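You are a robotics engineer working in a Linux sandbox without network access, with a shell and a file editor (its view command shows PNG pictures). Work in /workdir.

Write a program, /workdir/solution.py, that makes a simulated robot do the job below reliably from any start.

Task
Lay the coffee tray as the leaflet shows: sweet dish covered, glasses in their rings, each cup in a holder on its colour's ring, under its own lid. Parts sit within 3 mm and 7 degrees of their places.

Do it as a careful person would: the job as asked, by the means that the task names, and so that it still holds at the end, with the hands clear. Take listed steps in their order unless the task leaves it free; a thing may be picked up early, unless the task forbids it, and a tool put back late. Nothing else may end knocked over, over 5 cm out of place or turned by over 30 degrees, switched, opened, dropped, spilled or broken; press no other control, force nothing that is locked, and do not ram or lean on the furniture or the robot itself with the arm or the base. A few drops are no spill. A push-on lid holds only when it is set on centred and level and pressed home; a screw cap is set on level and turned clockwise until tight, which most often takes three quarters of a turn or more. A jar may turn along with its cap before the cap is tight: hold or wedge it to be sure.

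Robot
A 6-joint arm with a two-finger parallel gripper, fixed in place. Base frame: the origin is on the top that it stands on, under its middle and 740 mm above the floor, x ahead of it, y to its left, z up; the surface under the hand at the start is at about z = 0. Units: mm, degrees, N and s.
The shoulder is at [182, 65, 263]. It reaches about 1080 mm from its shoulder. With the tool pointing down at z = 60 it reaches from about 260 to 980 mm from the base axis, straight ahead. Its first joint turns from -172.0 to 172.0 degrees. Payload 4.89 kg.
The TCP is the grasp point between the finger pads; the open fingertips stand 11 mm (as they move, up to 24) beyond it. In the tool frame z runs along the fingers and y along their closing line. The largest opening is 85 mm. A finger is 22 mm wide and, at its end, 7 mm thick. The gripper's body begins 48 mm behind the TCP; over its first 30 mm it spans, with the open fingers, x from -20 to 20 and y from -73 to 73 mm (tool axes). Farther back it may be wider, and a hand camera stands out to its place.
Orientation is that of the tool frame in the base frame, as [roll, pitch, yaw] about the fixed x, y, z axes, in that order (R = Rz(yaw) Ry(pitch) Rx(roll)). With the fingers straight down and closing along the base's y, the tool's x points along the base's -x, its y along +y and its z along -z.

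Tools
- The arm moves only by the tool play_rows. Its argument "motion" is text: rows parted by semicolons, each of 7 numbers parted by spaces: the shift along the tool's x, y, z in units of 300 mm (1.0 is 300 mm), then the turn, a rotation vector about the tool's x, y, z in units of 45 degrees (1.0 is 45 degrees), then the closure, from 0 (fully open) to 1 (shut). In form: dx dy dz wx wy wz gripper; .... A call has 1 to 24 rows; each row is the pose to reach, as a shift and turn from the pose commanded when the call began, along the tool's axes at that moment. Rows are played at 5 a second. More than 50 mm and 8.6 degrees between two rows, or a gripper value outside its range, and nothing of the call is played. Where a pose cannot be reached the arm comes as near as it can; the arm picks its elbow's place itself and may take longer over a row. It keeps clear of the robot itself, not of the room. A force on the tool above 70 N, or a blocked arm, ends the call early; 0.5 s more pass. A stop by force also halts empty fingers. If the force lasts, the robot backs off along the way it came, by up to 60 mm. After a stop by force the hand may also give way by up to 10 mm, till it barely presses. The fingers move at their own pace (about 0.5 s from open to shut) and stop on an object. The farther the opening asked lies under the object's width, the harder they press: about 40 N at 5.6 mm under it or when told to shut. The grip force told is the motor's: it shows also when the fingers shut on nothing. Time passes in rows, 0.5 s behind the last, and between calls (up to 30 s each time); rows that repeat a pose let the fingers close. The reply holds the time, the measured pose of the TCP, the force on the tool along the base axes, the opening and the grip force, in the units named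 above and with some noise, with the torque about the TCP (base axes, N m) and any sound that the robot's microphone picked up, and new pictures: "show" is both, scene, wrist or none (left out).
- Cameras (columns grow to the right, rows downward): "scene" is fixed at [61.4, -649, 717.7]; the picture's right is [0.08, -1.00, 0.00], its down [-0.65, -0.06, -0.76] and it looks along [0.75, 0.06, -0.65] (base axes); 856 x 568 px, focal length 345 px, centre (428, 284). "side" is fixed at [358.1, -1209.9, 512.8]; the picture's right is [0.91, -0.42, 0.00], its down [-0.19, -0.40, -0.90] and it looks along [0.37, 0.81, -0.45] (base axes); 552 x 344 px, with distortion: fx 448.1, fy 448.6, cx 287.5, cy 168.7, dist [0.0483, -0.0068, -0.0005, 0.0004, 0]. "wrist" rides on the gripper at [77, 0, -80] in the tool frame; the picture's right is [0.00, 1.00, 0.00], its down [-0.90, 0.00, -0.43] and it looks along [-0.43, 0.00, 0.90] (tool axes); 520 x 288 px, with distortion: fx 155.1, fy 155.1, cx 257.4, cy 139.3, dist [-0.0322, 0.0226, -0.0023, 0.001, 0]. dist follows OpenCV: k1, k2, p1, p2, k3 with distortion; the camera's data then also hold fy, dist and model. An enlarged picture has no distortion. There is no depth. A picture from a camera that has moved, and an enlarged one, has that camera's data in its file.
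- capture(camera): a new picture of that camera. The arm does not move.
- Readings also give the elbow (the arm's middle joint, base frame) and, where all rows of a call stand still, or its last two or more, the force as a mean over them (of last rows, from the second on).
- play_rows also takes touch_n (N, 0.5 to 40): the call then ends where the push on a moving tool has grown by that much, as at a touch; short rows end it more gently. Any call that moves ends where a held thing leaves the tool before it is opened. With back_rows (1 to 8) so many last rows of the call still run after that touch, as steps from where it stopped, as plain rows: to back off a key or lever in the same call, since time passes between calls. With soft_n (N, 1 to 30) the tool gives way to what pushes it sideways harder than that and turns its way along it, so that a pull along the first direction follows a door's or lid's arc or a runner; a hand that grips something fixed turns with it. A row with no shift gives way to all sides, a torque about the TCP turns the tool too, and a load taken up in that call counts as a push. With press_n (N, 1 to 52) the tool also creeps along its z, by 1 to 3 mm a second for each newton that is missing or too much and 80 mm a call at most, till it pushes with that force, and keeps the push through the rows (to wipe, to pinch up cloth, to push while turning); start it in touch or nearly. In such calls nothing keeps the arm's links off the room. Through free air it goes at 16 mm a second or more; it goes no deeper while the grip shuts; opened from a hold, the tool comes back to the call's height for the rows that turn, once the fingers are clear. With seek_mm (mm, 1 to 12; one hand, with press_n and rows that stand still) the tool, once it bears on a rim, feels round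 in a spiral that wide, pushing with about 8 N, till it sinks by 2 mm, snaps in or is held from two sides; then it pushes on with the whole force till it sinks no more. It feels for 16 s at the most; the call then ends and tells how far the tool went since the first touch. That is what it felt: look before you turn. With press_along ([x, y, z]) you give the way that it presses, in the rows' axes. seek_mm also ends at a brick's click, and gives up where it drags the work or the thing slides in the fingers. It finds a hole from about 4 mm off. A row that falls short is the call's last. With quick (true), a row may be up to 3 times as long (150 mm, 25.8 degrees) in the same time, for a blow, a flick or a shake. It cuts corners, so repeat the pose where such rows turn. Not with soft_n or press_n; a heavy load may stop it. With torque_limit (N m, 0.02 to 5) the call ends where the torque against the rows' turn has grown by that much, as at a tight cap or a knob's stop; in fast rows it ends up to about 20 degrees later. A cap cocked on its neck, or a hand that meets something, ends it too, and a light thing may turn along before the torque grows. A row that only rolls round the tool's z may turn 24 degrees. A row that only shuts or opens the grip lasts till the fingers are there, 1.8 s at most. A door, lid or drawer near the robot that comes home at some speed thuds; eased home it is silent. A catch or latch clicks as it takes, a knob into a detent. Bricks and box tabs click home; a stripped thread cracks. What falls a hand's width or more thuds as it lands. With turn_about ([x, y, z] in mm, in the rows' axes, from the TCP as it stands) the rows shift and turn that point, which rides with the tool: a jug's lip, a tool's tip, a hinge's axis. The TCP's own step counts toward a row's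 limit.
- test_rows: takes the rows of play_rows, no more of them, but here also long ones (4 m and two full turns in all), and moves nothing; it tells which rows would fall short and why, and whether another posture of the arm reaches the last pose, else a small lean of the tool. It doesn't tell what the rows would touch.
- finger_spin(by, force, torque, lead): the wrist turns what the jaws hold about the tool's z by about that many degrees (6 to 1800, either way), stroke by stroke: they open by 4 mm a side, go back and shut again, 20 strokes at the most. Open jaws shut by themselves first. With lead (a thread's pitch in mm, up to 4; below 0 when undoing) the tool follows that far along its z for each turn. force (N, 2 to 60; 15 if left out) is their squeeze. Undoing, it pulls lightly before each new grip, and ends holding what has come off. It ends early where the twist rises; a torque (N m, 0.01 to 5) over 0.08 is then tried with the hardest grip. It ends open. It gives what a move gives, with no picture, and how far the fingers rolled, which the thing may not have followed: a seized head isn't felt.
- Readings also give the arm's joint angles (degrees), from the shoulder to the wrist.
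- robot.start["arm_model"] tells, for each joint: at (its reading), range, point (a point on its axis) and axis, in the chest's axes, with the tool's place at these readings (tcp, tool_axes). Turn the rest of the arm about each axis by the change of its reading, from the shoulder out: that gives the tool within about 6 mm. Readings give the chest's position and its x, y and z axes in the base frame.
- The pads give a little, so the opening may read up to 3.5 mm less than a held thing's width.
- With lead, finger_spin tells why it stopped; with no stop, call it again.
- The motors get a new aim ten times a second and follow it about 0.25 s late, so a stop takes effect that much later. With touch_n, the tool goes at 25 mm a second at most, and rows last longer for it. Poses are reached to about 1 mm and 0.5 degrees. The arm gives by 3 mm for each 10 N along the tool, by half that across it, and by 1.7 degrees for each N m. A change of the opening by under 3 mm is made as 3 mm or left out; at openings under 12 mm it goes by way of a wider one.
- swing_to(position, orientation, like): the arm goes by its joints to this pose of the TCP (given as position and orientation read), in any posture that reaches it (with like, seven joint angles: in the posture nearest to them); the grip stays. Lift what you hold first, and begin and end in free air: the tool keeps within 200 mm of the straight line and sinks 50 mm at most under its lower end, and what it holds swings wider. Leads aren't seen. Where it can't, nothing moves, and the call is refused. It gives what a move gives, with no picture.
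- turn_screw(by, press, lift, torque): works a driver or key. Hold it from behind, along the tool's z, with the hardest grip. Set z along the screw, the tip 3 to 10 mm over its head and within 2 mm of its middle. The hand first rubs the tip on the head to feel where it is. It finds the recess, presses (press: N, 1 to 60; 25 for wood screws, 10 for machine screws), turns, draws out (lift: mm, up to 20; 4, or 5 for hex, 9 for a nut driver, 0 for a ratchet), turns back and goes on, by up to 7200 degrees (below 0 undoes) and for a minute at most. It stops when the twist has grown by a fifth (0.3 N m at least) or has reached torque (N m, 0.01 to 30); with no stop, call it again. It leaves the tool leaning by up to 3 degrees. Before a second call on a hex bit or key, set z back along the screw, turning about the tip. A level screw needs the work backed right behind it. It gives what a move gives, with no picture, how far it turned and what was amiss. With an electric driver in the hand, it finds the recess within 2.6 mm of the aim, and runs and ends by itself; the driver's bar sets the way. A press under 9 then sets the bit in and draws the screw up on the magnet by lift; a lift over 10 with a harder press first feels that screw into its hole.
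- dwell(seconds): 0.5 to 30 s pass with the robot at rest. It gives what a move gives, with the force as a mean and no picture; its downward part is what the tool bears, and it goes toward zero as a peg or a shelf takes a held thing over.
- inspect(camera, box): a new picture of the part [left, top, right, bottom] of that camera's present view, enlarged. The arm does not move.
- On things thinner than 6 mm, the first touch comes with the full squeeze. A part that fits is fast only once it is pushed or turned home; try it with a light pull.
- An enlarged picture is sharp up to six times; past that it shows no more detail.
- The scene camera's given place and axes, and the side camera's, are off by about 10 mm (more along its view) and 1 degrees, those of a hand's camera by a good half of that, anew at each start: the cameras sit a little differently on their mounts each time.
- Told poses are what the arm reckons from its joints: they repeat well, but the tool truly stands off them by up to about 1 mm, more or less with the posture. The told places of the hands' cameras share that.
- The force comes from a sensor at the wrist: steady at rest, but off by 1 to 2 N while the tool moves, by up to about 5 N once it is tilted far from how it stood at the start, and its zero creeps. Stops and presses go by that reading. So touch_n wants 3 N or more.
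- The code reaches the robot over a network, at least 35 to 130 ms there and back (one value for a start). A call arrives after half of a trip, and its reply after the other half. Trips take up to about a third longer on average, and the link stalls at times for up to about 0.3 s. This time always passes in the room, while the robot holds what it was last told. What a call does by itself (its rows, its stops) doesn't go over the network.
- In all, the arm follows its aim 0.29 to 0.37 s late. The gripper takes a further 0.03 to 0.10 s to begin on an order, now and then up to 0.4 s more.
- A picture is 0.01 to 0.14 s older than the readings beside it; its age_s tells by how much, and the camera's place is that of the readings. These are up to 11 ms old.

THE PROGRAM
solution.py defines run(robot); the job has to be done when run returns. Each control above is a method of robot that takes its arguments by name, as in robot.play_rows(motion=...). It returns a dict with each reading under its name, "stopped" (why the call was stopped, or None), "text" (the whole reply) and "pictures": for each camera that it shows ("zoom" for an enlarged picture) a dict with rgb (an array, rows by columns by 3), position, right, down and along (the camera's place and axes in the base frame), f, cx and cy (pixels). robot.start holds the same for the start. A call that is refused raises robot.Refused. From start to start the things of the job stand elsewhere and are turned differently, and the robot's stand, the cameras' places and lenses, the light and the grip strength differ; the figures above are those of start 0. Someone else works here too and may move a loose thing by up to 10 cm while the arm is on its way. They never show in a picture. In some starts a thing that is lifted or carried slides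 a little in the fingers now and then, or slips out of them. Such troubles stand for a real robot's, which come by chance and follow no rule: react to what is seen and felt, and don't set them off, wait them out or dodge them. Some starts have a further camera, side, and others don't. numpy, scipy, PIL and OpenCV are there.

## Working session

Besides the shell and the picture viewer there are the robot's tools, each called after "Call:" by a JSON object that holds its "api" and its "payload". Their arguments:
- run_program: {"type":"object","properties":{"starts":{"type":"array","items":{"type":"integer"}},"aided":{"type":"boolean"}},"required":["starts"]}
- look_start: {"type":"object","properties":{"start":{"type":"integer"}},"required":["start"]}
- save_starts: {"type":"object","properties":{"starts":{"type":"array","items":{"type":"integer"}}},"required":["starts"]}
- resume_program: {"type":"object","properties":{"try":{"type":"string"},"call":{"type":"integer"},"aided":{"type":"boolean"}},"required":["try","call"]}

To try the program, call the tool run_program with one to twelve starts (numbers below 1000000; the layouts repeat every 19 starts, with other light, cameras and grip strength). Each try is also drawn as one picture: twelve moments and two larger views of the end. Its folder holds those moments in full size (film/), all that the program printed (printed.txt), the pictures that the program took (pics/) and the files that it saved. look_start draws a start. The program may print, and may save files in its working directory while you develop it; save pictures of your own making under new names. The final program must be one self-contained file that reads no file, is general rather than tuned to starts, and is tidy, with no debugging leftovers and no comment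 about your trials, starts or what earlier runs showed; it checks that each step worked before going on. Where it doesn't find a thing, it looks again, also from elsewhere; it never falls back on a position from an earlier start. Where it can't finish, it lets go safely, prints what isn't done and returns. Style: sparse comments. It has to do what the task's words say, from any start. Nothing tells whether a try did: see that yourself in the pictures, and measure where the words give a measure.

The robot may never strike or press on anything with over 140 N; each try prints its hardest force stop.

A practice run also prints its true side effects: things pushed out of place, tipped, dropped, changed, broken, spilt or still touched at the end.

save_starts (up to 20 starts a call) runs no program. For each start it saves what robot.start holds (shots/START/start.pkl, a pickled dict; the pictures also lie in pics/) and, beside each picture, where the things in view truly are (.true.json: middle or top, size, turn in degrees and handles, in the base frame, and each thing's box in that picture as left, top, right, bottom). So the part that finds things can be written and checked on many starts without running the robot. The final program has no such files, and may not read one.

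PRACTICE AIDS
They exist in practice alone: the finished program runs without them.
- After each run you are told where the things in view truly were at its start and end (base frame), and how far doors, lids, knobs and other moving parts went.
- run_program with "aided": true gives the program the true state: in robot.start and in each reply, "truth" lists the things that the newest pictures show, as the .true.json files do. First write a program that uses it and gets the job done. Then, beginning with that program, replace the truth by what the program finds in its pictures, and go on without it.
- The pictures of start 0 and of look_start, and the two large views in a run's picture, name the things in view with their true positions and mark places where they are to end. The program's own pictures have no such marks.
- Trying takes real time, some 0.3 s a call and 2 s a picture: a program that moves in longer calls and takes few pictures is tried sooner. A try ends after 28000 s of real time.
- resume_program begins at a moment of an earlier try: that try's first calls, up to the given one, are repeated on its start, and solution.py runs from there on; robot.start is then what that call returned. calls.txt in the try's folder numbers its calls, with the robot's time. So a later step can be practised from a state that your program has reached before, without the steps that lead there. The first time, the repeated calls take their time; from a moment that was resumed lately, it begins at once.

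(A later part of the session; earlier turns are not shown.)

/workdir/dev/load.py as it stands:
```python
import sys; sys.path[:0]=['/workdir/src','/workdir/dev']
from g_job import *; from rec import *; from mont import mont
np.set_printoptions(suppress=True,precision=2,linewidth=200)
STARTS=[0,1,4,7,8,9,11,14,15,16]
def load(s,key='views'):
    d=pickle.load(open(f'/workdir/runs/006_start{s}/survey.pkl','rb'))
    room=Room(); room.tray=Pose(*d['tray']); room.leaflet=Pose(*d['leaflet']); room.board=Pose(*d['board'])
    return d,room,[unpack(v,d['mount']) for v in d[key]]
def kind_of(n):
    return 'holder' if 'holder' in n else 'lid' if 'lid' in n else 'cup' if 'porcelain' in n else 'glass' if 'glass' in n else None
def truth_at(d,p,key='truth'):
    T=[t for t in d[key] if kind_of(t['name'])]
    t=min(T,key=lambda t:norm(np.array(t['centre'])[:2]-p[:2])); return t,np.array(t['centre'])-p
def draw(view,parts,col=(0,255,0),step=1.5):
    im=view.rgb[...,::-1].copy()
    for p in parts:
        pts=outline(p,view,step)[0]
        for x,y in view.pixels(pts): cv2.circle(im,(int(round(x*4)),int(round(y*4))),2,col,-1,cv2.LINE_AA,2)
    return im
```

Call:
{"api": "run_program", "payload": {"starts": [41,34,38,40]}}

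```text
start 41: the program ran to its end; ended at 922 s after 594 calls; force stops 0; side effects: none; picture: runs/031_start41/film.png
truly, at the start (base frame, mm): coffee tray middle [725.0, -315.0, 19.0], turned 45.0 degrees; cup holder middle [519.0, -410.0, 35.0], turned -132.0 degrees; blue porcelain cup middle [871.0, -31.0, 36.0], turned 45.0 degrees; blue cup lid middle [662.0, -610.0, 34.0], turned -135.0 degrees; small water glass middle [513.0, -507.0, 45.0], turned 160.0 degrees; cup holder middle [1010.0, -181.0, 35.0], turned 130.0 degrees; red porcelain cup middle [414.0, -456.0, 36.0], turned 161.0 degrees; red cup lid middle [938.0, -219.0, 34.0], turned 45.0 degrees; small water glass middle [344.0, -501.0, 45.0], turned -137.0 degrees; cup holder middle [444.0, -585.0, 35.0], turned 45.0 degrees; green porcelain cup middle [1037.0, -94.0, 36.0], turned -134.0 degrees; green cup lid middle [482.0, -660.0, 34.0], turned -74.0 degrees; small water glass middle [810.0, -92.0, 45.0], turned 45.0 degrees; cup holder middle [874.0, -156.0, 35.0], turned 45.0 degrees; yellow porcelain cup middle [707.0, -552.0, 36.0], turned 25.0 degrees; yellow cup lid middle [987.0, -34.0, 34.0], turned 172.0 degrees
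truly, at the end (base frame, mm): coffee tray middle [725.0, -315.0, 19.0], turned 45.0 degrees; cup holder middle [743.0, -387.0, 39.0], turned -116.0 degrees; blue porcelain cup middle [691.0, -441.0, 53.0], turned 18.0 degrees; blue cup lid middle [691.0, -441.0, 93.0], turned -127.0 degrees; small water glass middle [595.0, -344.0, 49.0], turned 175.0 degrees; cup holder middle [691.0, -440.0, 39.0], turned 137.0 degrees; red porcelain cup middle [743.0, -386.0, 53.0], turned -171.0 degrees; red cup lid middle [744.0, -387.0, 93.0], turned 30.0 degrees; small water glass middle [755.0, -186.0, 49.0], turned -87.0 degrees; cup holder middle [850.0, -281.0, 39.0], turned 29.0 degrees; green porcelain cup middle [798.0, -334.0, 53.0], turned -113.0 degrees; green cup lid middle [798.0, -333.0, 93.0], turned -44.0 degrees; small water glass middle [702.0, -239.0, 49.0], turned -11.0 degrees; cup holder middle [798.0, -333.0, 39.0], turned -36.0 degrees; yellow porcelain cup middle [850.0, -281.0, 53.0], turned 47.0 degrees; yellow cup lid middle [850.0, -281.0, 93.0], turned 157.0 degrees
stopped in row 9: the held thing left the tool; the commanded pose is now the measured one
the holder slipped out
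stopped in row 3: the held thing left the tool; the commanded pose is now the measured one
the green cup slipped out
the tray is laid
real 1487

start 34: the program ran to its end; ended at 801 s after 550 calls; force stops 0; side effects: none; picture: runs/031_start34/film.png
truly, at the start (base frame, mm): coffee tray middle [725.0, -244.0, 19.0], turned 45.0 degrees; cup holder middle [538.0, -368.0, 35.0], turned 129.0 degrees; blue porcelain cup middle [931.0, -124.0, 36.0], turned -134.0 degrees; blue cup lid middle [607.0, -444.0, 34.0], turned -74.0 degrees; small water glass middle [516.0, -594.0, 45.0], turned -4.0 degrees; cup holder middle [1040.0, -117.0, 35.0], turned -155.0 degrees; red porcelain cup middle [363.0, -352.0, 23.0], turned 74.0 degrees; red cup lid middle [929.0, -269.0, 34.0], turned -86.0 degrees; small water glass middle [492.0, -436.0, 45.0], turned 18.0 degrees; cup holder middle [416.0, -511.0, 35.0], turned -124.0 degrees; green porcelain cup middle [981.0, 35.0, 36.0], turned 129.0 degrees; green cup lid middle [571.0, -644.0, 34.0], turned -150.0 degrees; small water glass middle [810.0, -21.0, 45.0], turned 45.0 degrees; cup holder middle [874.0, -85.0, 35.0], turned 45.0 degrees; yellow porcelain cup middle [646.0, -580.0, 36.0], turned 100.0 degrees; yellow cup lid middle [819.0, 73.0, 28.0], turned 9.0 degrees
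truly, at the end (base frame, mm): coffee tray middle [725.0, -244.0, 19.0], turned 45.0 degrees; cup holder middle [743.0, -316.0, 39.0], turned 159.0 degrees; blue porcelain cup middle [691.0, -368.0, 53.0], turned -157.0 degrees; blue cup lid middle [691.0, -369.0, 93.0], turned -67.0 degrees; small water glass middle [754.0, -115.0, 49.0], turned 40.0 degrees; cup holder middle [849.0, -209.0, 39.0], turned 138.0 degrees; red porcelain cup middle [744.0, -316.0, 53.0], turned 143.0 degrees; red cup lid middle [743.0, -315.0, 93.0], turned -93.0 degrees; small water glass middle [702.0, -168.0, 49.0], turned 77.0 degrees; cup holder middle [690.0, -369.0, 39.0], turned -101.0 degrees; green porcelain cup middle [796.0, -263.0, 53.0], turned 106.0 degrees; green cup lid middle [796.0, -263.0, 93.0], turned -120.0 degrees; small water glass middle [648.0, -221.0, 49.0], turned 24.0 degrees; cup holder middle [796.0, -263.0, 39.0], turned -37.0 degrees; yellow porcelain cup middle [849.0, -209.0, 53.0], turned 129.0 degrees; yellow cup lid middle [848.0, -210.0, 93.0], turned -75.0 degrees
the holder is not where it was
the tray is laid
real 841

start 38: the program ran to its end; ended at 757 s after 540 calls; force stops 0; side effects: none; picture: runs/031_start38/film.png
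truly, at the start (base frame, mm): coffee tray middle [689.0, -350.0, 19.0], turned 45.0 degrees; cup holder middle [467.0, -436.0, 35.0], turned 45.0 degrees; blue porcelain cup middle [844.0, -408.0, 36.0], turned 137.0 degrees; blue cup lid middle [363.0, -571.0, 34.0], turned -123.0 degrees; small water glass middle [552.0, -733.0, 45.0], turned 156.0 degrees; cup holder middle [939.0, -216.0, 35.0], turned -85.0 degrees; red porcelain cup middle [491.0, -544.0, 36.0], turned -166.0 degrees; red cup lid middle [1046.0, -166.0, 34.0], turned -26.0 degrees; small water glass middle [370.0, -476.0, 45.0], turned -161.0 degrees; cup holder middle [684.0, -586.0, 35.0], turned -103.0 degrees; green porcelain cup middle [943.0, -61.0, 36.0], turned 81.0 degrees; green cup lid middle [601.0, -668.0, 34.0], turned -139.0 degrees; small water glass middle [775.0, -127.0, 45.0], turned 45.0 degrees; cup holder middle [839.0, -191.0, 35.0], turned 45.0 degrees; yellow porcelain cup middle [457.0, -694.0, 36.0], turned 5.0 degrees; yellow cup lid middle [803.0, -45.0, 34.0], turned -78.0 degrees
truly, at the end (base frame, mm): coffee tray middle [689.0, -350.0, 19.0], turned 45.0 degrees; cup holder middle [656.0, -475.0, 39.0], turned 60.0 degrees; blue porcelain cup middle [656.0, -475.0, 53.0], turned 137.0 degrees; blue cup lid middle [656.0, -475.0, 93.0], turned -101.0 degrees; small water glass middle [720.0, -222.0, 49.0], turned -177.0 degrees; cup holder middle [814.0, -315.0, 39.0], turned -95.0 degrees; red porcelain cup middle [708.0, -422.0, 53.0], turned -143.0 degrees; red cup lid middle [708.0, -423.0, 93.0], turned -56.0 degrees; small water glass middle [560.0, -381.0, 49.0], turned -137.0 degrees; cup holder middle [708.0, -422.0, 39.0], turned -95.0 degrees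; green porcelain cup middle [761.0, -369.0, 53.0], turned 60.0 degrees; green cup lid middle [762.0, -369.0, 93.0], turned -117.0 degrees; small water glass middle [613.0, -327.0, 49.0], turned 21.0 degrees; cup holder middle [762.0, -369.0, 39.0], turned -38.0 degrees; yellow porcelain cup middle [815.0, -315.0, 53.0], turned 42.0 degrees; yellow cup lid middle [815.0, -315.0, 93.0], turned -93.0 degrees
the green cup is not where it was
the tray is laid
real 766

start 40: the program ran to its end; ended at 626 s after 465 calls; force stops 0; side effects: none; picture: runs/031_start40/film.png
truly, at the start (base frame, mm): coffee tray middle [689.0, -350.0, 19.0], turned 45.0 degrees; cup holder middle [501.0, -482.0, 35.0], turned 148.0 degrees; blue porcelain cup middle [781.0, -65.0, 36.0], turned 35.0 degrees; blue cup lid middle [593.0, -703.0, 34.0], turned 64.0 degrees; small water glass middle [406.0, -496.0, 45.0], turned 45.0 degrees; cup holder middle [889.0, -368.0, 35.0], turned 129.0 degrees; red porcelain cup middle [802.0, -468.0, 36.0], turned 166.0 degrees; red cup lid middle [1030.0, -260.0, 34.0], turned -149.0 degrees; small water glass middle [327.0, -531.0, 45.0], turned -87.0 degrees; cup holder middle [704.0, -562.0, 35.0], turned -100.0 degrees; green porcelain cup middle [962.0, -83.0, 36.0], turned -104.0 degrees; green cup lid middle [521.0, -756.0, 34.0], turned -65.0 degrees; small water glass middle [765.0, -150.0, 45.0], turned -140.0 degrees; cup holder middle [839.0, -191.0, 35.0], turned 45.0 degrees; yellow porcelain cup middle [573.0, -560.0, 36.0], turned 71.0 degrees; yellow cup lid middle [947.0, -217.0, 34.0], turned -152.0 degrees
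truly, at the end (base frame, mm): coffee tray middle [689.0, -350.0, 19.0], turned 45.0 degrees; cup holder middle [655.0, -475.0, 39.0], turned 171.0 degrees; blue porcelain cup middle [655.0, -476.0, 53.0], turned 7.0 degrees; blue cup lid middle [655.0, -475.0, 93.0], turned 79.0 degrees; small water glass middle [561.0, -381.0, 49.0], turned 60.0 degrees; cup holder middle [761.0, -369.0, 39.0], turned -171.0 degrees; red porcelain cup middle [708.0, -421.0, 53.0], turned 167.0 degrees; red cup lid middle [708.0, -422.0, 93.0], turned -171.0 degrees; small water glass middle [719.0, -221.0, 49.0], turned -44.0 degrees; cup holder middle [708.0, -421.0, 39.0], turned -93.0 degrees; green porcelain cup middle [761.0, -369.0, 53.0], turned -127.0 degrees; green cup lid middle [761.0, -369.0, 93.0], turned -35.0 degrees; small water glass middle [613.0, -327.0, 49.0], turned -163.0 degrees; cup holder middle [814.0, -316.0, 39.0], turned 37.0 degrees; yellow porcelain cup middle [813.0, -317.0, 53.0], turned 93.0 degrees; yellow cup lid middle [813.0, -315.0, 93.0], turned -160.0 degrees
the tray is laid
real 670
```

```bash
cd /workdir; cat dev/toff.py | head -30; python dev/toff.py runs/031_start41 runs/031_start34 runs/031_start38 runs/031_start40; grep -h '^!!' runs/031_*/log.txt | cut -c1-220; python - <<'E'
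import cv2,numpy as np
ims=[cv2.imread(f'/workdir/runs/031_start{s}/film.png')[600:] for s in (41,34,38,40)]
cv2.imwrite('/tmp/m.png',np.vstack([cv2.resize(i,None,fx=.9,fy=.9) for i in ims]))
E
ls runs/031_start41 runs/031_start41/film | head -40
```

```text
import sys; sys.path[:0]=['/workdir/dev']
from load import *
from tstock import fake
import glob
for r in sys.argv[1:]:
    n=notes(r)[-1]; job=fake(n,n['room'].parts); out={}
    for pl in job.places:
        p=job.occupant(pl)
        if p: out.setdefault(pl.kind,[]).append(norm((p.middle-job.room.rings[pl.ring].foot)[:2]))
    dr=np.array([r_.foot for r_ in n['rings']])-job.room.tray.world(RINGS*[1,1,0])
    print(r[5:],' '.join(f"{k} {' '.join('%.1f'%x for x in v)} |" for k,v in out.items()),'rings',norm(dr).max().round(1))
031_start41 dish 1.1 | cover 0.8 | glass 0.2 0.7 0.8 0.4 | holder 1.4 0.6 1.1 0.3 | cup 0.9 0.9 1.5 0.8 | lid 0.6 0.4 1.4 0.5 | rings 1.2
031_start34 dish 0.4 | cover 2.0 | glass 0.5 0.1 0.6 1.3 | holder 1.7 0.2 0.2 1.2 | cup 0.8 0.6 1.3 1.9 | lid 0.4 0.6 0.6 1.9 | rings 1.0
031_start38 dish 0.4 | cover 1.0 | glass 0.9 0.1 0.7 1.2 | holder 0.5 0.8 0.6 1.2 | cup 0.7 0.7 0.5 0.4 | lid 1.0 0.9 0.5 1.2 | rings 0.9
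031_start40 dish 1.1 | cover 1.3 | glass 0.9 0.5 0.8 0.4 | holder 1.0 0.1 0.6 0.5 | cup 0.7 1.1 0.7 0.7 | lid 0.2 0.3 0.2 1.5 | rings 1.0
!! 312 stopped in row 9: the held thing left the tool; the commanded pose is now the measured one [596.0, -491.6, 117.8] [0.8, 0.8, 0.3] 46.7
!! 416 stopped in row 3: the held thing left the tool; the commanded pose is now the measured one [1033.8, -93.4, 89.3] [0.9, 0.5, 0.7] 42.1
runs/031_start41:
calls.txt
film
film.png
log.txt
notes.pkl
pics
printed.txt
solution.py

runs/031_start41/film:
00_0s.png
01_18s.png
02_64s.png
03_121s.png
04_154s.png
05_196s.png
06_308s.png
07_381s.png
08_478s.png
09_594s.png
10_820s.png
11_922s.png
```

View /tmp/m.png

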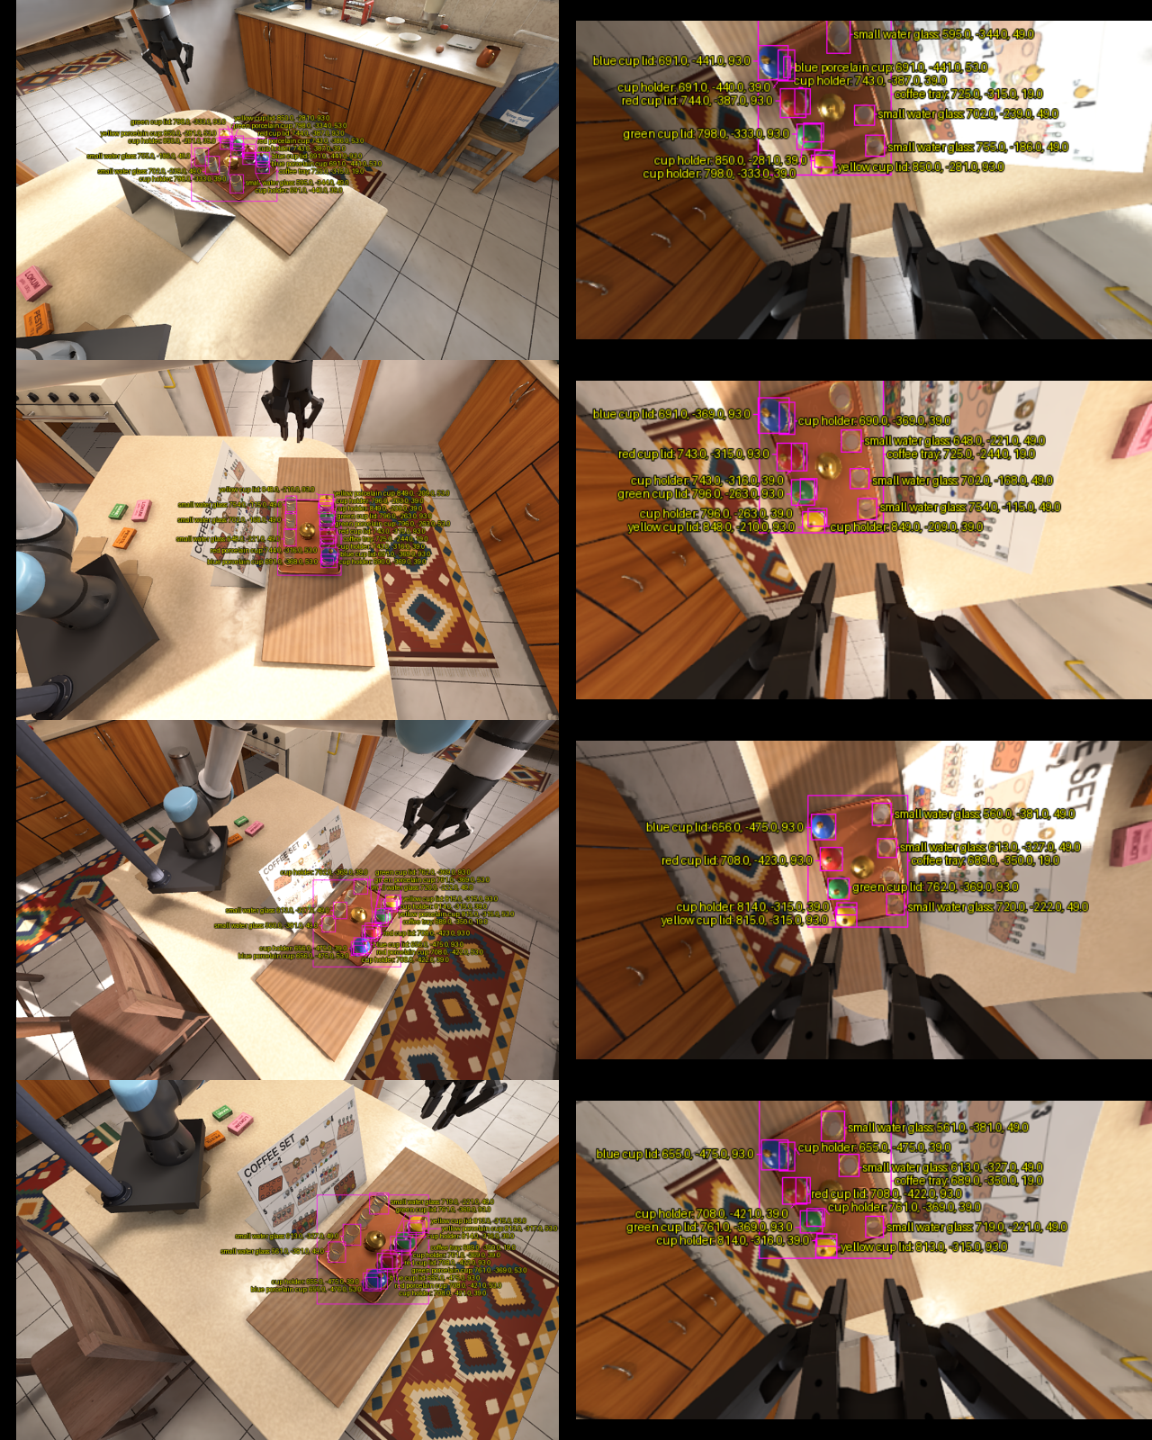

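Call:
{"api": "run_program", "payload": {"starts": [39,42,45,46,47,49,52,54]}}

```text
start 39: the program ran to its end; ended at 780 s after 550 calls; force stops 0; side effects: none; picture: runs/032_start39/film.png
truly, at the start (base frame, mm): coffee tray middle [548.0, -279.0, 19.0], turned 45.0 degrees; cup holder middle [226.0, -340.0, 23.0], turned 101.0 degrees; blue porcelain cup middle [672.0, 39.0, 36.0], turned 159.0 degrees; blue cup lid middle [512.0, -570.0, 34.0], turned -102.0 degrees; small water glass middle [334.0, -485.0, 45.0], turned -49.0 degrees; cup holder middle [843.0, -144.0, 35.0], turned 60.0 degrees; red porcelain cup middle [389.0, -429.0, 36.0], turned 45.0 degrees; red cup lid middle [818.0, -252.0, 34.0], turned 140.0 degrees; small water glass middle [186.0, -367.0, 18.0], turned 32.0 degrees; cup holder middle [283.0, -528.0, 35.0], turned -40.0 degrees; green porcelain cup middle [813.0, 44.0, 36.0], turned -41.0 degrees; green cup lid middle [402.0, -663.0, 34.0], turned 179.0 degrees; small water glass middle [642.0, -75.0, 45.0], turned -96.0 degrees; cup holder middle [697.0, -120.0, 35.0], turned 45.0 degrees; yellow porcelain cup middle [392.0, -553.0, 36.0], turned 45.0 degrees; yellow cup lid middle [730.0, -21.0, 34.0], turned -18.0 degrees
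truly, at the end (base frame, mm): coffee tray middle [548.0, -279.0, 19.0], turned 45.0 degrees; cup holder middle [673.0, -245.0, 39.0], turned 116.0 degrees; blue porcelain cup middle [514.0, -404.0, 53.0], turned 114.0 degrees; blue cup lid middle [514.0, -405.0, 93.0], turned -95.0 degrees; small water glass middle [525.0, -203.0, 49.0], turned -27.0 degrees; cup holder middle [620.0, -299.0, 39.0], turned 61.0 degrees; red porcelain cup middle [567.0, -351.0, 53.0], turned 67.0 degrees; red cup lid middle [567.0, -352.0, 93.0], turned 117.0 degrees; small water glass middle [578.0, -150.0, 49.0], turned 57.0 degrees; cup holder middle [514.0, -405.0, 39.0], turned 4.0 degrees; green porcelain cup middle [620.0, -299.0, 53.0], turned -71.0 degrees; green cup lid middle [620.0, -299.0, 93.0], turned -150.0 degrees; small water glass middle [473.0, -257.0, 49.0], turned -127.0 degrees; cup holder middle [566.0, -351.0, 39.0], turned 15.0 degrees; yellow porcelain cup middle [674.0, -245.0, 53.0], turned 83.0 degrees; yellow cup lid middle [674.0, -245.0, 93.0], turned -40.0 degrees
the holder has moved
the tray is laid
real 935

start 42: the program ran to its end; ended at 757 s after 522 calls; force stops 0; side effects: none; picture: runs/032_start42/film.png
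truly, at the start (base frame, mm): coffee tray middle [654.0, -244.0, 19.0], turned 45.0 degrees; cup holder middle [608.0, -529.0, 35.0], turned -180.0 degrees; blue porcelain cup middle [735.0, 110.0, 23.0], turned -131.0 degrees; blue cup lid middle [434.0, -454.0, 34.0], turned 45.0 degrees; small water glass middle [315.0, -315.0, 18.0], turned -144.0 degrees; cup holder middle [904.0, -112.0, 35.0], turned 15.0 degrees; red porcelain cup middle [704.0, -440.0, 36.0], turned -11.0 degrees; red cup lid middle [899.0, -240.0, 34.0], turned 130.0 degrees; small water glass middle [538.0, -569.0, 45.0], turned -62.0 degrees; cup holder middle [294.0, -441.0, 35.0], turned 24.0 degrees; green porcelain cup middle [987.0, -153.0, 36.0], turned 39.0 degrees; green cup lid middle [437.0, -578.0, 34.0], turned 45.0 degrees; small water glass middle [740.0, -21.0, 45.0], turned 45.0 degrees; cup holder middle [803.0, -85.0, 35.0], turned 45.0 degrees; yellow porcelain cup middle [498.0, -518.0, 36.0], turned 45.0 degrees; yellow cup lid middle [864.0, -24.0, 34.0], turned 45.0 degrees
truly, at the end (base frame, mm): coffee tray middle [654.0, -244.0, 19.0], turned 45.0 degrees; cup holder middle [673.0, -316.0, 39.0], turned -172.0 degrees; blue porcelain cup middle [620.0, -369.0, 53.0], turned -39.0 degrees; blue cup lid middle [620.0, -370.0, 93.0], turned 68.0 degrees; small water glass middle [684.0, -115.0, 49.0], turned -114.0 degrees; cup holder middle [780.0, -210.0, 39.0], turned 8.0 degrees; red porcelain cup middle [673.0, -316.0, 53.0], turned -4.0 degrees; red cup lid middle [672.0, -316.0, 93.0], turned 115.0 degrees; small water glass middle [526.0, -274.0, 49.0], turned -46.0 degrees; cup holder middle [620.0, -369.0, 39.0], turned 69.0 degrees; green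 porcelain cup middle [725.0, -263.0, 53.0], turned 31.0 degrees; green cup lid middle [725.0, -263.0, 93.0], turned 83.0 degrees; small water glass middle [578.0, -220.0, 49.0], turned 23.0 degrees; cup holder middle [725.0, -263.0, 39.0], turned 60.0 degrees; yellow porcelain cup middle [780.0, -210.0, 53.0], turned 83.0 degrees; yellow cup lid middle [779.0, -210.0, 93.0], turned 29.0 degrees
the tray is laid
real 913

start 45: the program ran to its end; ended at 719 s after 516 calls; force stops 0; side effects: none; picture: runs/032_start45/film.png
truly, at the start (base frame, mm): coffee tray middle [654.0, -315.0, 19.0], turned 45.0 degrees; cup holder middle [431.0, -400.0, 35.0], turned 45.0 degrees; blue porcelain cup middle [949.0, -180.0, 36.0], turned -61.0 degrees; blue cup lid middle [516.0, -628.0, 34.0], turned 78.0 degrees; small water glass middle [361.0, -465.0, 45.0], turned -45.0 degrees; cup holder middle [906.0, -322.0, 35.0], turned -137.0 degrees; red porcelain cup middle [300.0, -539.0, 36.0], turned 19.0 degrees; red cup lid middle [867.0, -219.0, 34.0], turned 45.0 degrees; small water glass middle [438.0, -508.0, 45.0], turned -162.0 degrees; cup holder middle [373.0, -585.0, 35.0], turned 45.0 degrees; green porcelain cup middle [911.0, 2.0, 36.0], turned -97.0 degrees; green cup lid middle [417.0, -670.0, 34.0], turned 70.0 degrees; small water glass middle [727.0, -88.0, 45.0], turned 165.0 degrees; cup holder middle [803.0, -156.0, 35.0], turned 45.0 degrees; yellow porcelain cup middle [561.0, -525.0, 36.0], turned 10.0 degrees; yellow cup lid middle [779.0, 31.0, 28.0], turned -56.0 degrees
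truly, at the end (base frame, mm): coffee tray middle [654.0, -315.0, 19.0], turned 45.0 degrees; cup holder middle [673.0, -386.0, 39.0], turned 105.0 degrees; blue porcelain cup middle [619.0, -440.0, 53.0], turned -83.0 degrees; blue cup lid middle [619.0, -440.0, 93.0], turned 93.0 degrees; small water glass middle [525.0, -344.0, 49.0], turned -23.0 degrees; cup holder middle [725.0, -334.0, 39.0], turned -137.0 degrees; red porcelain cup middle [673.0, -387.0, 53.0], turned 56.0 degrees; red cup lid middle [673.0, -388.0, 93.0], turned 29.0 degrees; small water glass middle [631.0, -239.0, 49.0], turned -109.0 degrees; cup holder middle [619.0, -439.0, 39.0], turned 82.0 degrees; green porcelain cup middle [726.0, -334.0, 53.0], turned -126.0 degrees; green cup lid middle [725.0, -333.0, 93.0], turned 107.0 degrees; small water glass middle [578.0, -292.0, 49.0], turned 98.0 degrees; cup holder middle [779.0, -280.0, 39.0], turned 37.0 degrees; yellow porcelain cup middle [779.0, -280.0, 53.0], turned 32.0 degrees; yellow cup lid middle [778.0, -281.0, 93.0], turned -73.0 degrees
the cover is not where it was
stopped in row 3: the held thing left the tool; the commanded pose is now the measured one
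the yellow lid slipped out
there is no room for the hand to take the yellow lid
the tray is laid
real 846

start 46: the program ran to its end; ended at 711 s after 483 calls; force stops 0; side effects: none; picture: runs/032_start46/film.png
truly, at the start (base frame, mm): coffee tray middle [725.0, -315.0, 19.0], turned 45.0 degrees; cup holder middle [634.0, -524.0, 35.0], turned -147.0 degrees; blue porcelain cup middle [1014.0, -173.0, 36.0], turned -153.0 degrees; blue cup lid middle [554.0, -450.0, 34.0], turned 49.0 degrees; small water glass middle [564.0, -602.0, 45.0], turned 30.0 degrees; cup holder middle [946.0, -93.0, 35.0], turned 147.0 degrees; red porcelain cup middle [666.0, -628.0, 36.0], turned -22.0 degrees; red cup lid middle [938.0, -219.0, 34.0], turned 45.0 degrees; small water glass middle [480.0, -528.0, 45.0], turned 88.0 degrees; cup holder middle [418.0, -578.0, 35.0], turned -28.0 degrees; green porcelain cup middle [996.0, -34.0, 36.0], turned 45.0 degrees; green cup lid middle [424.0, -441.0, 34.0], turned -34.0 degrees; small water glass middle [823.0, -103.0, 45.0], turned 17.0 degrees; cup holder middle [874.0, -156.0, 35.0], turned 45.0 degrees; yellow porcelain cup middle [796.0, -481.0, 36.0], turned 134.0 degrees; yellow cup lid middle [1070.0, -110.0, 34.0], turned 102.0 degrees
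truly, at the end (base frame, mm): coffee tray middle [725.0, -315.0, 19.0], turned 45.0 degrees; cup holder middle [744.0, -386.0, 39.0], turned -133.0 degrees; blue porcelain cup middle [690.0, -439.0, 53.0], turned -161.0 degrees; blue cup lid middle [690.0, -440.0, 93.0], turned 56.0 degrees; small water glass middle [596.0, -344.0, 49.0], turned 45.0 degrees; cup holder middle [850.0, -280.0, 39.0], turned 131.0 degrees; red porcelain cup middle [744.0, -387.0, 53.0], turned -7.0 degrees; red cup lid middle [744.0, -387.0, 93.0], turned 30.0 degrees; small water glass middle [701.0, -238.0, 49.0], turned 96.0 degrees; cup holder middle [690.0, -439.0, 39.0], turned 10.0 degrees; green porcelain cup middle [796.0, -334.0, 53.0], turned 30.0 degrees; green cup lid middle [796.0, -334.0, 93.0], turned -4.0 degrees; small water glass middle [648.0, -291.0, 49.0], turned -6.0 degrees; cup holder middle [796.0, -333.0, 39.0], turned 122.0 degrees; yellow porcelain cup middle [849.0, -280.0, 53.0], turned 149.0 degrees; yellow cup lid middle [850.0, -280.0, 93.0], turned 87.0 degrees
the tray is laid
real 809

start 47: the program ran to its end; ended at 712 s after 483 calls; force stops 0; side effects: none; picture: runs/032_start47/film.png
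truly, at the start (base frame, mm): coffee tray middle [635.0, -310.0, 19.0], turned 90.0 degrees; cup holder middle [538.0, -528.0, 35.0], turned 90.0 degrees; blue porcelain cup middle [504.0, -18.0, 36.0], turned 142.0 degrees; blue cup lid middle [627.0, -722.0, 34.0], turned -173.0 degrees; small water glass middle [620.0, -630.0, 45.0], turned 154.0 degrees; cup holder middle [676.0, -14.0, 35.0], turned -108.0 degrees; red porcelain cup middle [607.0, -510.0, 36.0], turned -175.0 degrees; red cup lid middle [808.0, -297.0, 34.0], turned 128.0 degrees; small water glass middle [538.0, -700.0, 45.0], turned 90.0 degrees; cup holder middle [709.0, -609.0, 35.0], turned 57.0 degrees; green porcelain cup middle [548.0, 58.0, 36.0], turned 93.0 degrees; green cup lid middle [718.0, -700.0, 34.0], turned 90.0 degrees; small water glass middle [538.0, -92.0, 45.0], turned 90.0 degrees; cup holder middle [628.0, -92.0, 35.0], turned 90.0 degrees; yellow porcelain cup middle [816.0, -562.0, 36.0], turned -92.0 degrees; yellow cup lid middle [802.0, -11.0, 34.0], turned 85.0 degrees
truly, at the end (base frame, mm): coffee tray middle [635.0, -310.0, 19.0], turned 90.0 degrees; cup holder middle [699.0, -348.0, 39.0], turned 150.0 degrees; blue porcelain cup middle [699.0, -422.0, 53.0], turned 120.0 degrees; blue cup lid middle [699.0, -422.0, 93.0], turned -158.0 degrees; small water glass middle [565.0, -273.0, 49.0], turned -161.0 degrees; cup holder middle [699.0, -198.0, 39.0], turned -122.0 degrees; red porcelain cup middle [699.0, -347.0, 53.0], turned -159.0 degrees; red cup lid middle [700.0, -347.0, 93.0], turned 121.0 degrees; small water glass middle [566.0, -423.0, 49.0], turned 104.0 degrees; cup holder middle [699.0, -422.0, 39.0], turned 64.0 degrees; green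 porcelain cup middle [699.0, -272.0, 53.0], turned 69.0 degrees; green cup lid middle [698.0, -272.0, 93.0], turned 113.0 degrees; small water glass middle [565.0, -347.0, 49.0], turned 67.0 degrees; cup holder middle [699.0, -272.0, 39.0], turned 29.0 degrees; yellow porcelain cup middle [699.0, -197.0, 53.0], turned -79.0 degrees; yellow cup lid middle [699.0, -197.0, 93.0], turned 70.0 degrees
the tray is laid
real 775

start 49: the simulator could not run this start; take another

start 52: the program ran to its end; ended at 701 s after 481 calls; force stops 0; side effects: none; picture: runs/032_start52/film.png
truly, at the start (base frame, mm): coffee tray middle [654.0, -244.0, 19.0], turned 45.0 degrees; cup holder middle [422.0, -330.0, 35.0], turned -140.0 degrees; blue porcelain cup middle [800.0, 40.0, 36.0], turned 45.0 degrees; blue cup lid middle [453.0, -606.0, 34.0], turned -46.0 degrees; small water glass middle [388.0, -409.0, 45.0], turned -42.0 degrees; cup holder middle [928.0, -88.0, 35.0], turned 45.0 degrees; red porcelain cup middle [472.0, -431.0, 36.0], turned -108.0 degrees; red cup lid middle [955.0, -167.0, 34.0], turned -141.0 degrees; small water glass middle [244.0, -375.0, 18.0], turned -141.0 degrees; cup holder middle [342.0, -505.0, 35.0], turned -174.0 degrees; green porcelain cup middle [925.0, 37.0, 36.0], turned 45.0 degrees; green cup lid middle [641.0, -489.0, 34.0], turned -112.0 degrees; small water glass middle [740.0, -21.0, 45.0], turned 45.0 degrees; cup holder middle [827.0, -112.0, 35.0], turned 176.0 degrees; yellow porcelain cup middle [539.0, -554.0, 36.0], turned -136.0 degrees; yellow cup lid middle [864.0, -24.0, 34.0], turned 45.0 degrees
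truly, at the end (base frame, mm): coffee tray middle [654.0, -244.0, 19.0], turned 45.0 degrees; cup holder middle [673.0, -316.0, 39.0], turned -125.0 degrees; blue porcelain cup middle [619.0, -369.0, 53.0], turned 8.0 degrees; blue cup lid middle [619.0, -368.0, 93.0], turned -23.0 degrees; small water glass middle [631.0, -168.0, 49.0], turned 62.0 degrees; cup holder middle [779.0, -210.0, 39.0], turned 31.0 degrees; red porcelain cup middle [672.0, -316.0, 53.0], turned -85.0 degrees; red cup lid middle [672.0, -316.0, 93.0], turned -163.0 degrees; small water glass middle [684.0, -114.0, 49.0], turned -154.0 degrees; cup holder middle [619.0, -369.0, 39.0], turned -136.0 degrees; green porcelain cup middle [725.0, -263.0, 53.0], turned 23.0 degrees; green cup lid middle [726.0, -263.0, 93.0], turned -97.0 degrees; small water glass middle [578.0, -221.0, 49.0], turned 22.0 degrees; cup holder middle [726.0, -263.0, 39.0], turned -169.0 degrees; yellow porcelain cup middle [779.0, -210.0, 53.0], turned -106.0 degrees; yellow cup lid middle [779.0, -211.0, 93.0], turned 30.0 degrees
the tray is laid
real 808

start 54: the program ran to its end; ended at 851 s after 562 calls; force stops 0; side effects: none; picture: runs/032_start54/film.png
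truly, at the start (base frame, mm): coffee tray middle [689.0, -350.0, 19.0], turned 45.0 degrees; cup holder middle [467.0, -436.0, 35.0], turned 45.0 degrees; blue porcelain cup middle [964.0, -311.0, 36.0], turned 120.0 degrees; blue cup lid middle [571.0, -665.0, 34.0], turned 167.0 degrees; small water glass middle [341.0, -429.0, 18.0], turned 42.0 degrees; cup holder middle [998.0, -225.0, 35.0], turned 134.0 degrees; red porcelain cup middle [759.0, -520.0, 36.0], turned 2.0 degrees; red cup lid middle [903.0, -370.0, 34.0], turned 3.0 degrees; small water glass middle [346.0, -581.0, 45.0], turned -53.0 degrees; cup holder middle [429.0, -642.0, 35.0], turned 56.0 degrees; green porcelain cup middle [960.0, -69.0, 36.0], turned 45.0 degrees; green cup lid middle [475.0, -721.0, 34.0], turned -74.0 degrees; small water glass middle [792.0, -144.0, 45.0], turned 114.0 degrees; cup holder middle [839.0, -191.0, 35.0], turned 45.0 degrees; yellow porcelain cup middle [268.0, -510.0, 23.0], turned -156.0 degrees; yellow cup lid middle [899.0, -130.0, 34.0], turned 45.0 degrees
truly, at the end (base frame, mm): coffee tray middle [689.0, -350.0, 19.0], turned 45.0 degrees; cup holder middle [707.0, -421.0, 39.0], turned 15.0 degrees; blue porcelain cup middle [653.0, -474.0, 53.0], turned 128.0 degrees; blue cup lid middle [653.0, -475.0, 93.0], turned -178.0 degrees; small water glass middle [561.0, -379.0, 49.0], turned -8.0 degrees; cup holder middle [814.0, -317.0, 39.0], turned 164.0 degrees; red porcelain cup middle [707.0, -422.0, 53.0], turned 2.0 degrees; red cup lid middle [707.0, -423.0, 93.0], turned -4.0 degrees; small water glass middle [666.0, -275.0, 49.0], turned -6.0 degrees; cup holder middle [654.0, -475.0, 39.0], turned 85.0 degrees; green porcelain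 cup middle [760.0, -369.0, 53.0], turned 23.0 degrees; green cup lid middle [761.0, -369.0, 93.0], turned -44.0 degrees; small water glass middle [612.0, -327.0, 49.0], turned 91.0 degrees; cup holder middle [761.0, -369.0, 39.0], turned 60.0 degrees; yellow porcelain cup middle [814.0, -316.0, 53.0], turned -113.0 degrees; yellow cup lid middle [815.0, -316.0, 93.0], turned 30.0 degrees
the glass is not where it was
the tray is laid
real 980
```

```bash
cd /workdir; python dev/toff.py $(ls -d runs/032_* | grep -v start49); grep '^!!' runs/032_*/log.txt | cut -c1-240; cat > dev/ends.py <<'E'
import cv2,numpy as np,sys,glob,os
ims=[]
for r in sys.argv[1:]:
    if not os.path.exists(r+'/film.png'): continue
    i=cv2.imread(r+'/film.png')[600:,640:].copy(); cv2.putText(i,r[5:],(5,390),0,.7,(255,255,255),2); ims.append(i)
while len(ims)%2: ims.append(ims[0]*0)
cv2.imwrite('/tmp/m.png',np.vstack([np.hstack(ims[k:k+2]) for k in range(0,len(ims),2)]))
E
python dev/ends.py runs/032_*; du -sh runs; df -h . | tail -1
```

```text
032_start39 dish 0.6 | cover 0.1 | glass 1.1 0.3 0.3 0.1 | holder 0.7 1.1 1.1 0.1 | cup 0.6 1.3 0.2 1.1 | lid 0.8 1.1 0.4 0.7 | rings 0.8
032_start42 dish 1.4 | cover 1.5 | glass 0.8 0.6 1.3 0.6 | holder 0.5 0.1 0.6 1.4 | cup 0.5 0.6 1.7 1.7 | lid 0.5 0.5 1.2 0.4 | rings 1.1
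032_start45 dish 0.9 | cover 1.2 | glass 0.4 0.1 1.0 0.6 | holder 0.5 0.5 0.6 0.5 | cup 0.7 0.4 0.6 0.9 | lid 0.8 0.4 0.2 0.6 | rings 0.8
032_start46 dish 0.7 | cover 1.4 | glass 0.7 0.7 0.6 0.3 | holder 0.5 0.8 0.7 0.4 | cup 0.1 1.2 0.6 0.2 | lid 0.6 0.6 0.3 0.5 | rings 0.7
032_start47 dish 0.4 | cover 1.7 | glass 0.3 0.4 0.8 1.2 | holder 0.6 0.8 0.2 0.5 | cup 0.8 0.3 0.9 0.7 | lid 1.2 0.8 0.4 0.4 | rings 0.9
032_start52 dish 0.9 | cover 0.9 | glass 0.4 0.5 0.8 0.7 | holder 0.8 0.5 0.7 0.4 | cup 0.7 0.8 0.8 0.5 | lid 0.4 0.3 0.6 1.5 | rings 0.7
032_start54 dish 0.4 | cover 0.6 | glass 0.8 0.7 0.4 1.3 | holder 0.5 0.9 0.5 1.1 | cup 0.6 0.8 1.9 0.9 | lid 0.7 1.0 1.7 0.5 | rings 0.8
runs/032_start45/log.txt:!! 466 stopped in row 3: the held thing left the tool; the commanded pose is now the measured one [774.0, 41.5, 78.5] [0.3, -0.5, -0.4] 5.2
3.0G	runs
/dev/vda        252G  4.4G   77G   6% /
```

View /tmp/m.png

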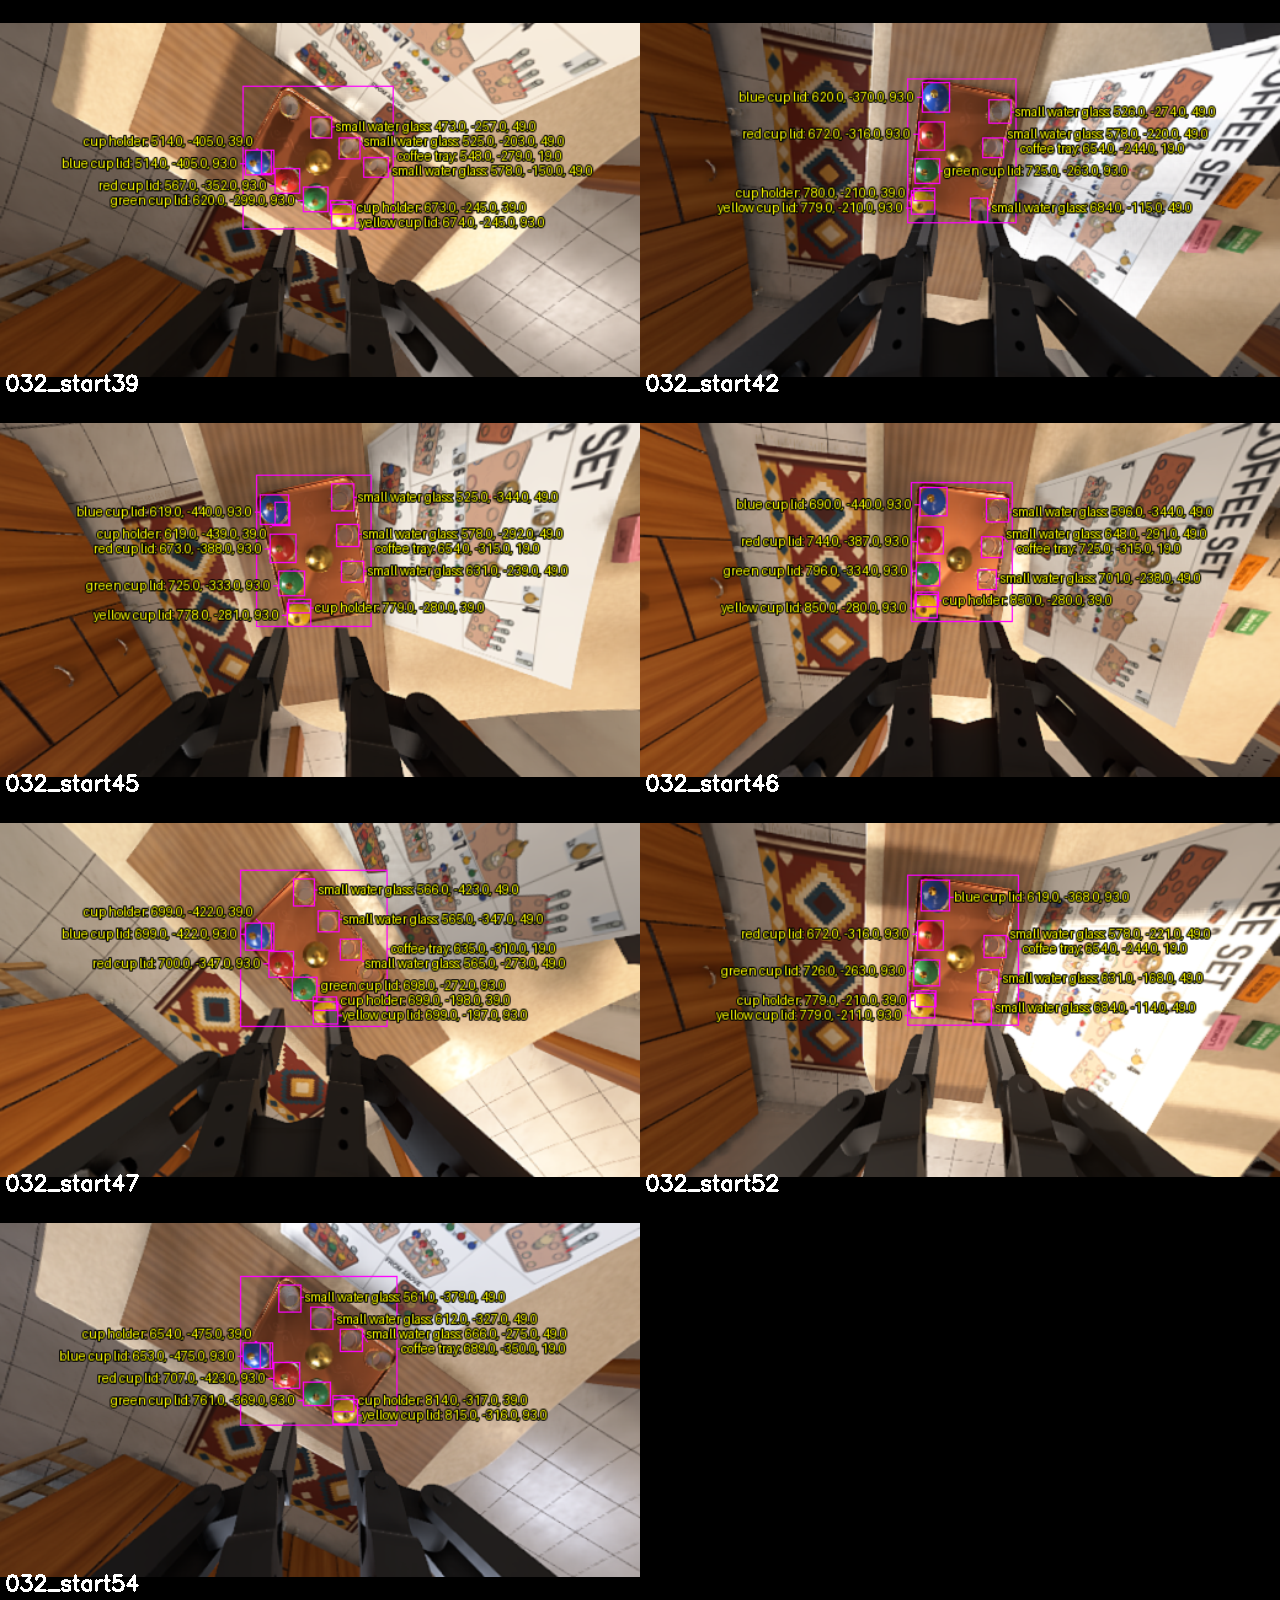

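```bash
cd /workdir; grep -il 'leaflet' runs/*/printed.txt runs/*/log.txt 2>/dev/null | head -20; grep -ih 'leaflet' runs/*/printed.txt runs/*/log.txt 2>/dev/null | cut -c1-160 | head -30; sed -n 1,12p runs/032_start45/calls.txt | cut -c1-200; ls runs/032_start45/pics | head -12; grep -v '  refit' runs/031_start41/log.txt | grep -E 'MOVE|TROUBLE|stock|!!' | cut -c1-140
```

```text
runs/024_start11/printed.txt
runs/025_start11/printed.txt
leaflet 0 0 100 no way
leaflet 0 150 100 no way
leaflet -30 0 90 no way
leaflet -30 -100 60 no way
leaflet 30 0 100 ['the forearm leant on something, up to 6 N'] ball 16 -20.2 [ -36.   24.  126.  179.   95. -171.]
leaflet 0 0 45 no way
leaflet 0 -100 100 [] [83. 49. 24. 12. 12. 12. 10. 10. 61. 78. 44. 20.] [-49.  17. 133. 150.  90.  88.]
leaflet 30 -100 100 [] [ 56.  21.   0. -17. -17. -17. -34.  11.  71.  74.  74.  74.] [-49.  23. 132. 185.  89.  88.]
leaflet -25 -100 90 no way [[-49.  -3. 123.  95.  91.  88.]] [-29.]
leaflet 0 -100 55 no way [[-49.  -5. 133. 127.  90.  87.]] [-16.]
leaflet -25 -100 20 no way [[-50. -13. 132.  93.  91.  87.]] [-19.]
leaflet 50 -100 30 ['the forearm leant on something, up to 8 N'] [ 82.  47.  21.   9.   9.   9. -16.  38.  84. 105.  61.  70.] [-50.  14. 139. 203.  88.  88.]
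1 1.5 s play_rows
2 1.6 s capture
3 5.8 s play_rows
4 5.8 s inspect
5 8.6 s play_rows
6 8.6 s inspect
7 11.0 s play_rows
8 11.0 s inspect
9 14.7 s play_rows
10 14.7 s inspect
11 16.9 s play_rows
12 16.9 s inspect
000_scene.json
000_scene.png
000_side.json
000_side.png
000_wrist.json
000_wrist.png
002_scene.json
002_scene.png
004_zoom.json
004_zoom.png
007_zoom.json
007_zoom.png
stock 18 {} #72 t79
MOVE dish [594.1 -690.1 12.0] 0.00 lean 0.00 cost 0.00 True #72 t79
MOVE rake [932.8 30.1 12.0] [1134.7 -161.5 54.2] 30.00 lean 14.00 cost 7.00 #93 t140
stock 18 {} #135 t210
MOVE cover [1066.1 -152.0 12.0] 0.00 lean 28.00 cost 5.50 False #135 t210
MOVE cover [931.1 -95.2 12.0] 0.00 lean 0.00 cost 0.00 True #155 t273
MOVE glass [605.8 -517.6 12.0] 0.00 lean 0.00 cost 0.00 True #176 t304
MOVE glass [820.5 -129.6 12.0] 0.00 lean 0.00 cost 0.00 True #197 t333
MOVE glass [513.4 -506.3 12.0] 0.00 lean 0.00 cost 0.00 True #218 t362
MOVE glass [345.0 -500.2 12.0] 0.00 lean 0.00 cost 0.00 True #239 t390
MOVE holder [520.0 -409.6 12.0] 0.00 lean 0.00 cost 0.00 True #260 t420
MOVE holder [875.4 -155.3 12.0] 0.00 lean 0.00 cost 0.00 True #281 t448
MOVE holder [445.2 -585.1 12.0] 0.00 lean 0.00 cost 0.00 True #302 t479
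!! 312 stopped in row 9: the held thing left the tool; the commanded pose is now the measured one [596.0, -491.6, 117.8] [0.8, 0.8, 0.3] 46.
TROUBLE stopped in row 9: the held thing left the tool; the commanded pose is now the measured one #312 t494
stock 18 {} #324 t504
MOVE holder [1011.0 -181.2 12.0] 0.00 lean 21.00 cost 3.00 True #324 t504
MOVE holder [562.5 -483.9 29.3] 76.49 lean 50.00 cost 3.00 False #345 t543
MOVE holder [522.6 -484.2 12.0] 0.00 lean 0.00 cost 0.00 True #365 t575
MOVE red cup [414.4 -455.6 12.0] 0.00 lean 0.00 cost 0.00 True #386 t605
MOVE green cup [1038.4 -93.9 12.0] 0.00 lean 21.00 cost 3.00 True #407 t639
!! 416 stopped in row 3: the held thing left the tool; the commanded pose is now the measured one [1033.8, -93.4, 89.3] [0.9, 0.5, 0.7] 42.1
TROUBLE stopped in row 3: the held thing left the tool; the commanded pose is now the measured one #416 t652
stock 18 {} #429 t669
MOVE green cup [1038.3 -94.6 12.0] 0.00 lean 21.00 cost 3.00 True #429 t669
MOVE blue cup [871.6 -30.5 12.0] 0.00 lean 0.00 cost 0.00 True #451 t712
MOVE yellow cup [708.3 -551.2 12.0] 0.00 lean 0.00 cost 0.00 True #472 t744
MOVE red lid [938.6 -218.9 12.0] 0.00 lean 7.00 cost 1.00 True #493 t772
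MOVE green lid [483.2 -660.0 12.0] 0.00 lean 0.00 cost 0.00 True #514 t803
MOVE blue lid [662.7 -609.1 12.0] 0.00 lean 0.00 cost 0.00 True #535 t834
MOVE yellow lid [988.1 -33.9 12.0] 0.00 lean 7.00 cost 1.00 True #556 t864
stock 18 {} #593 t919
```

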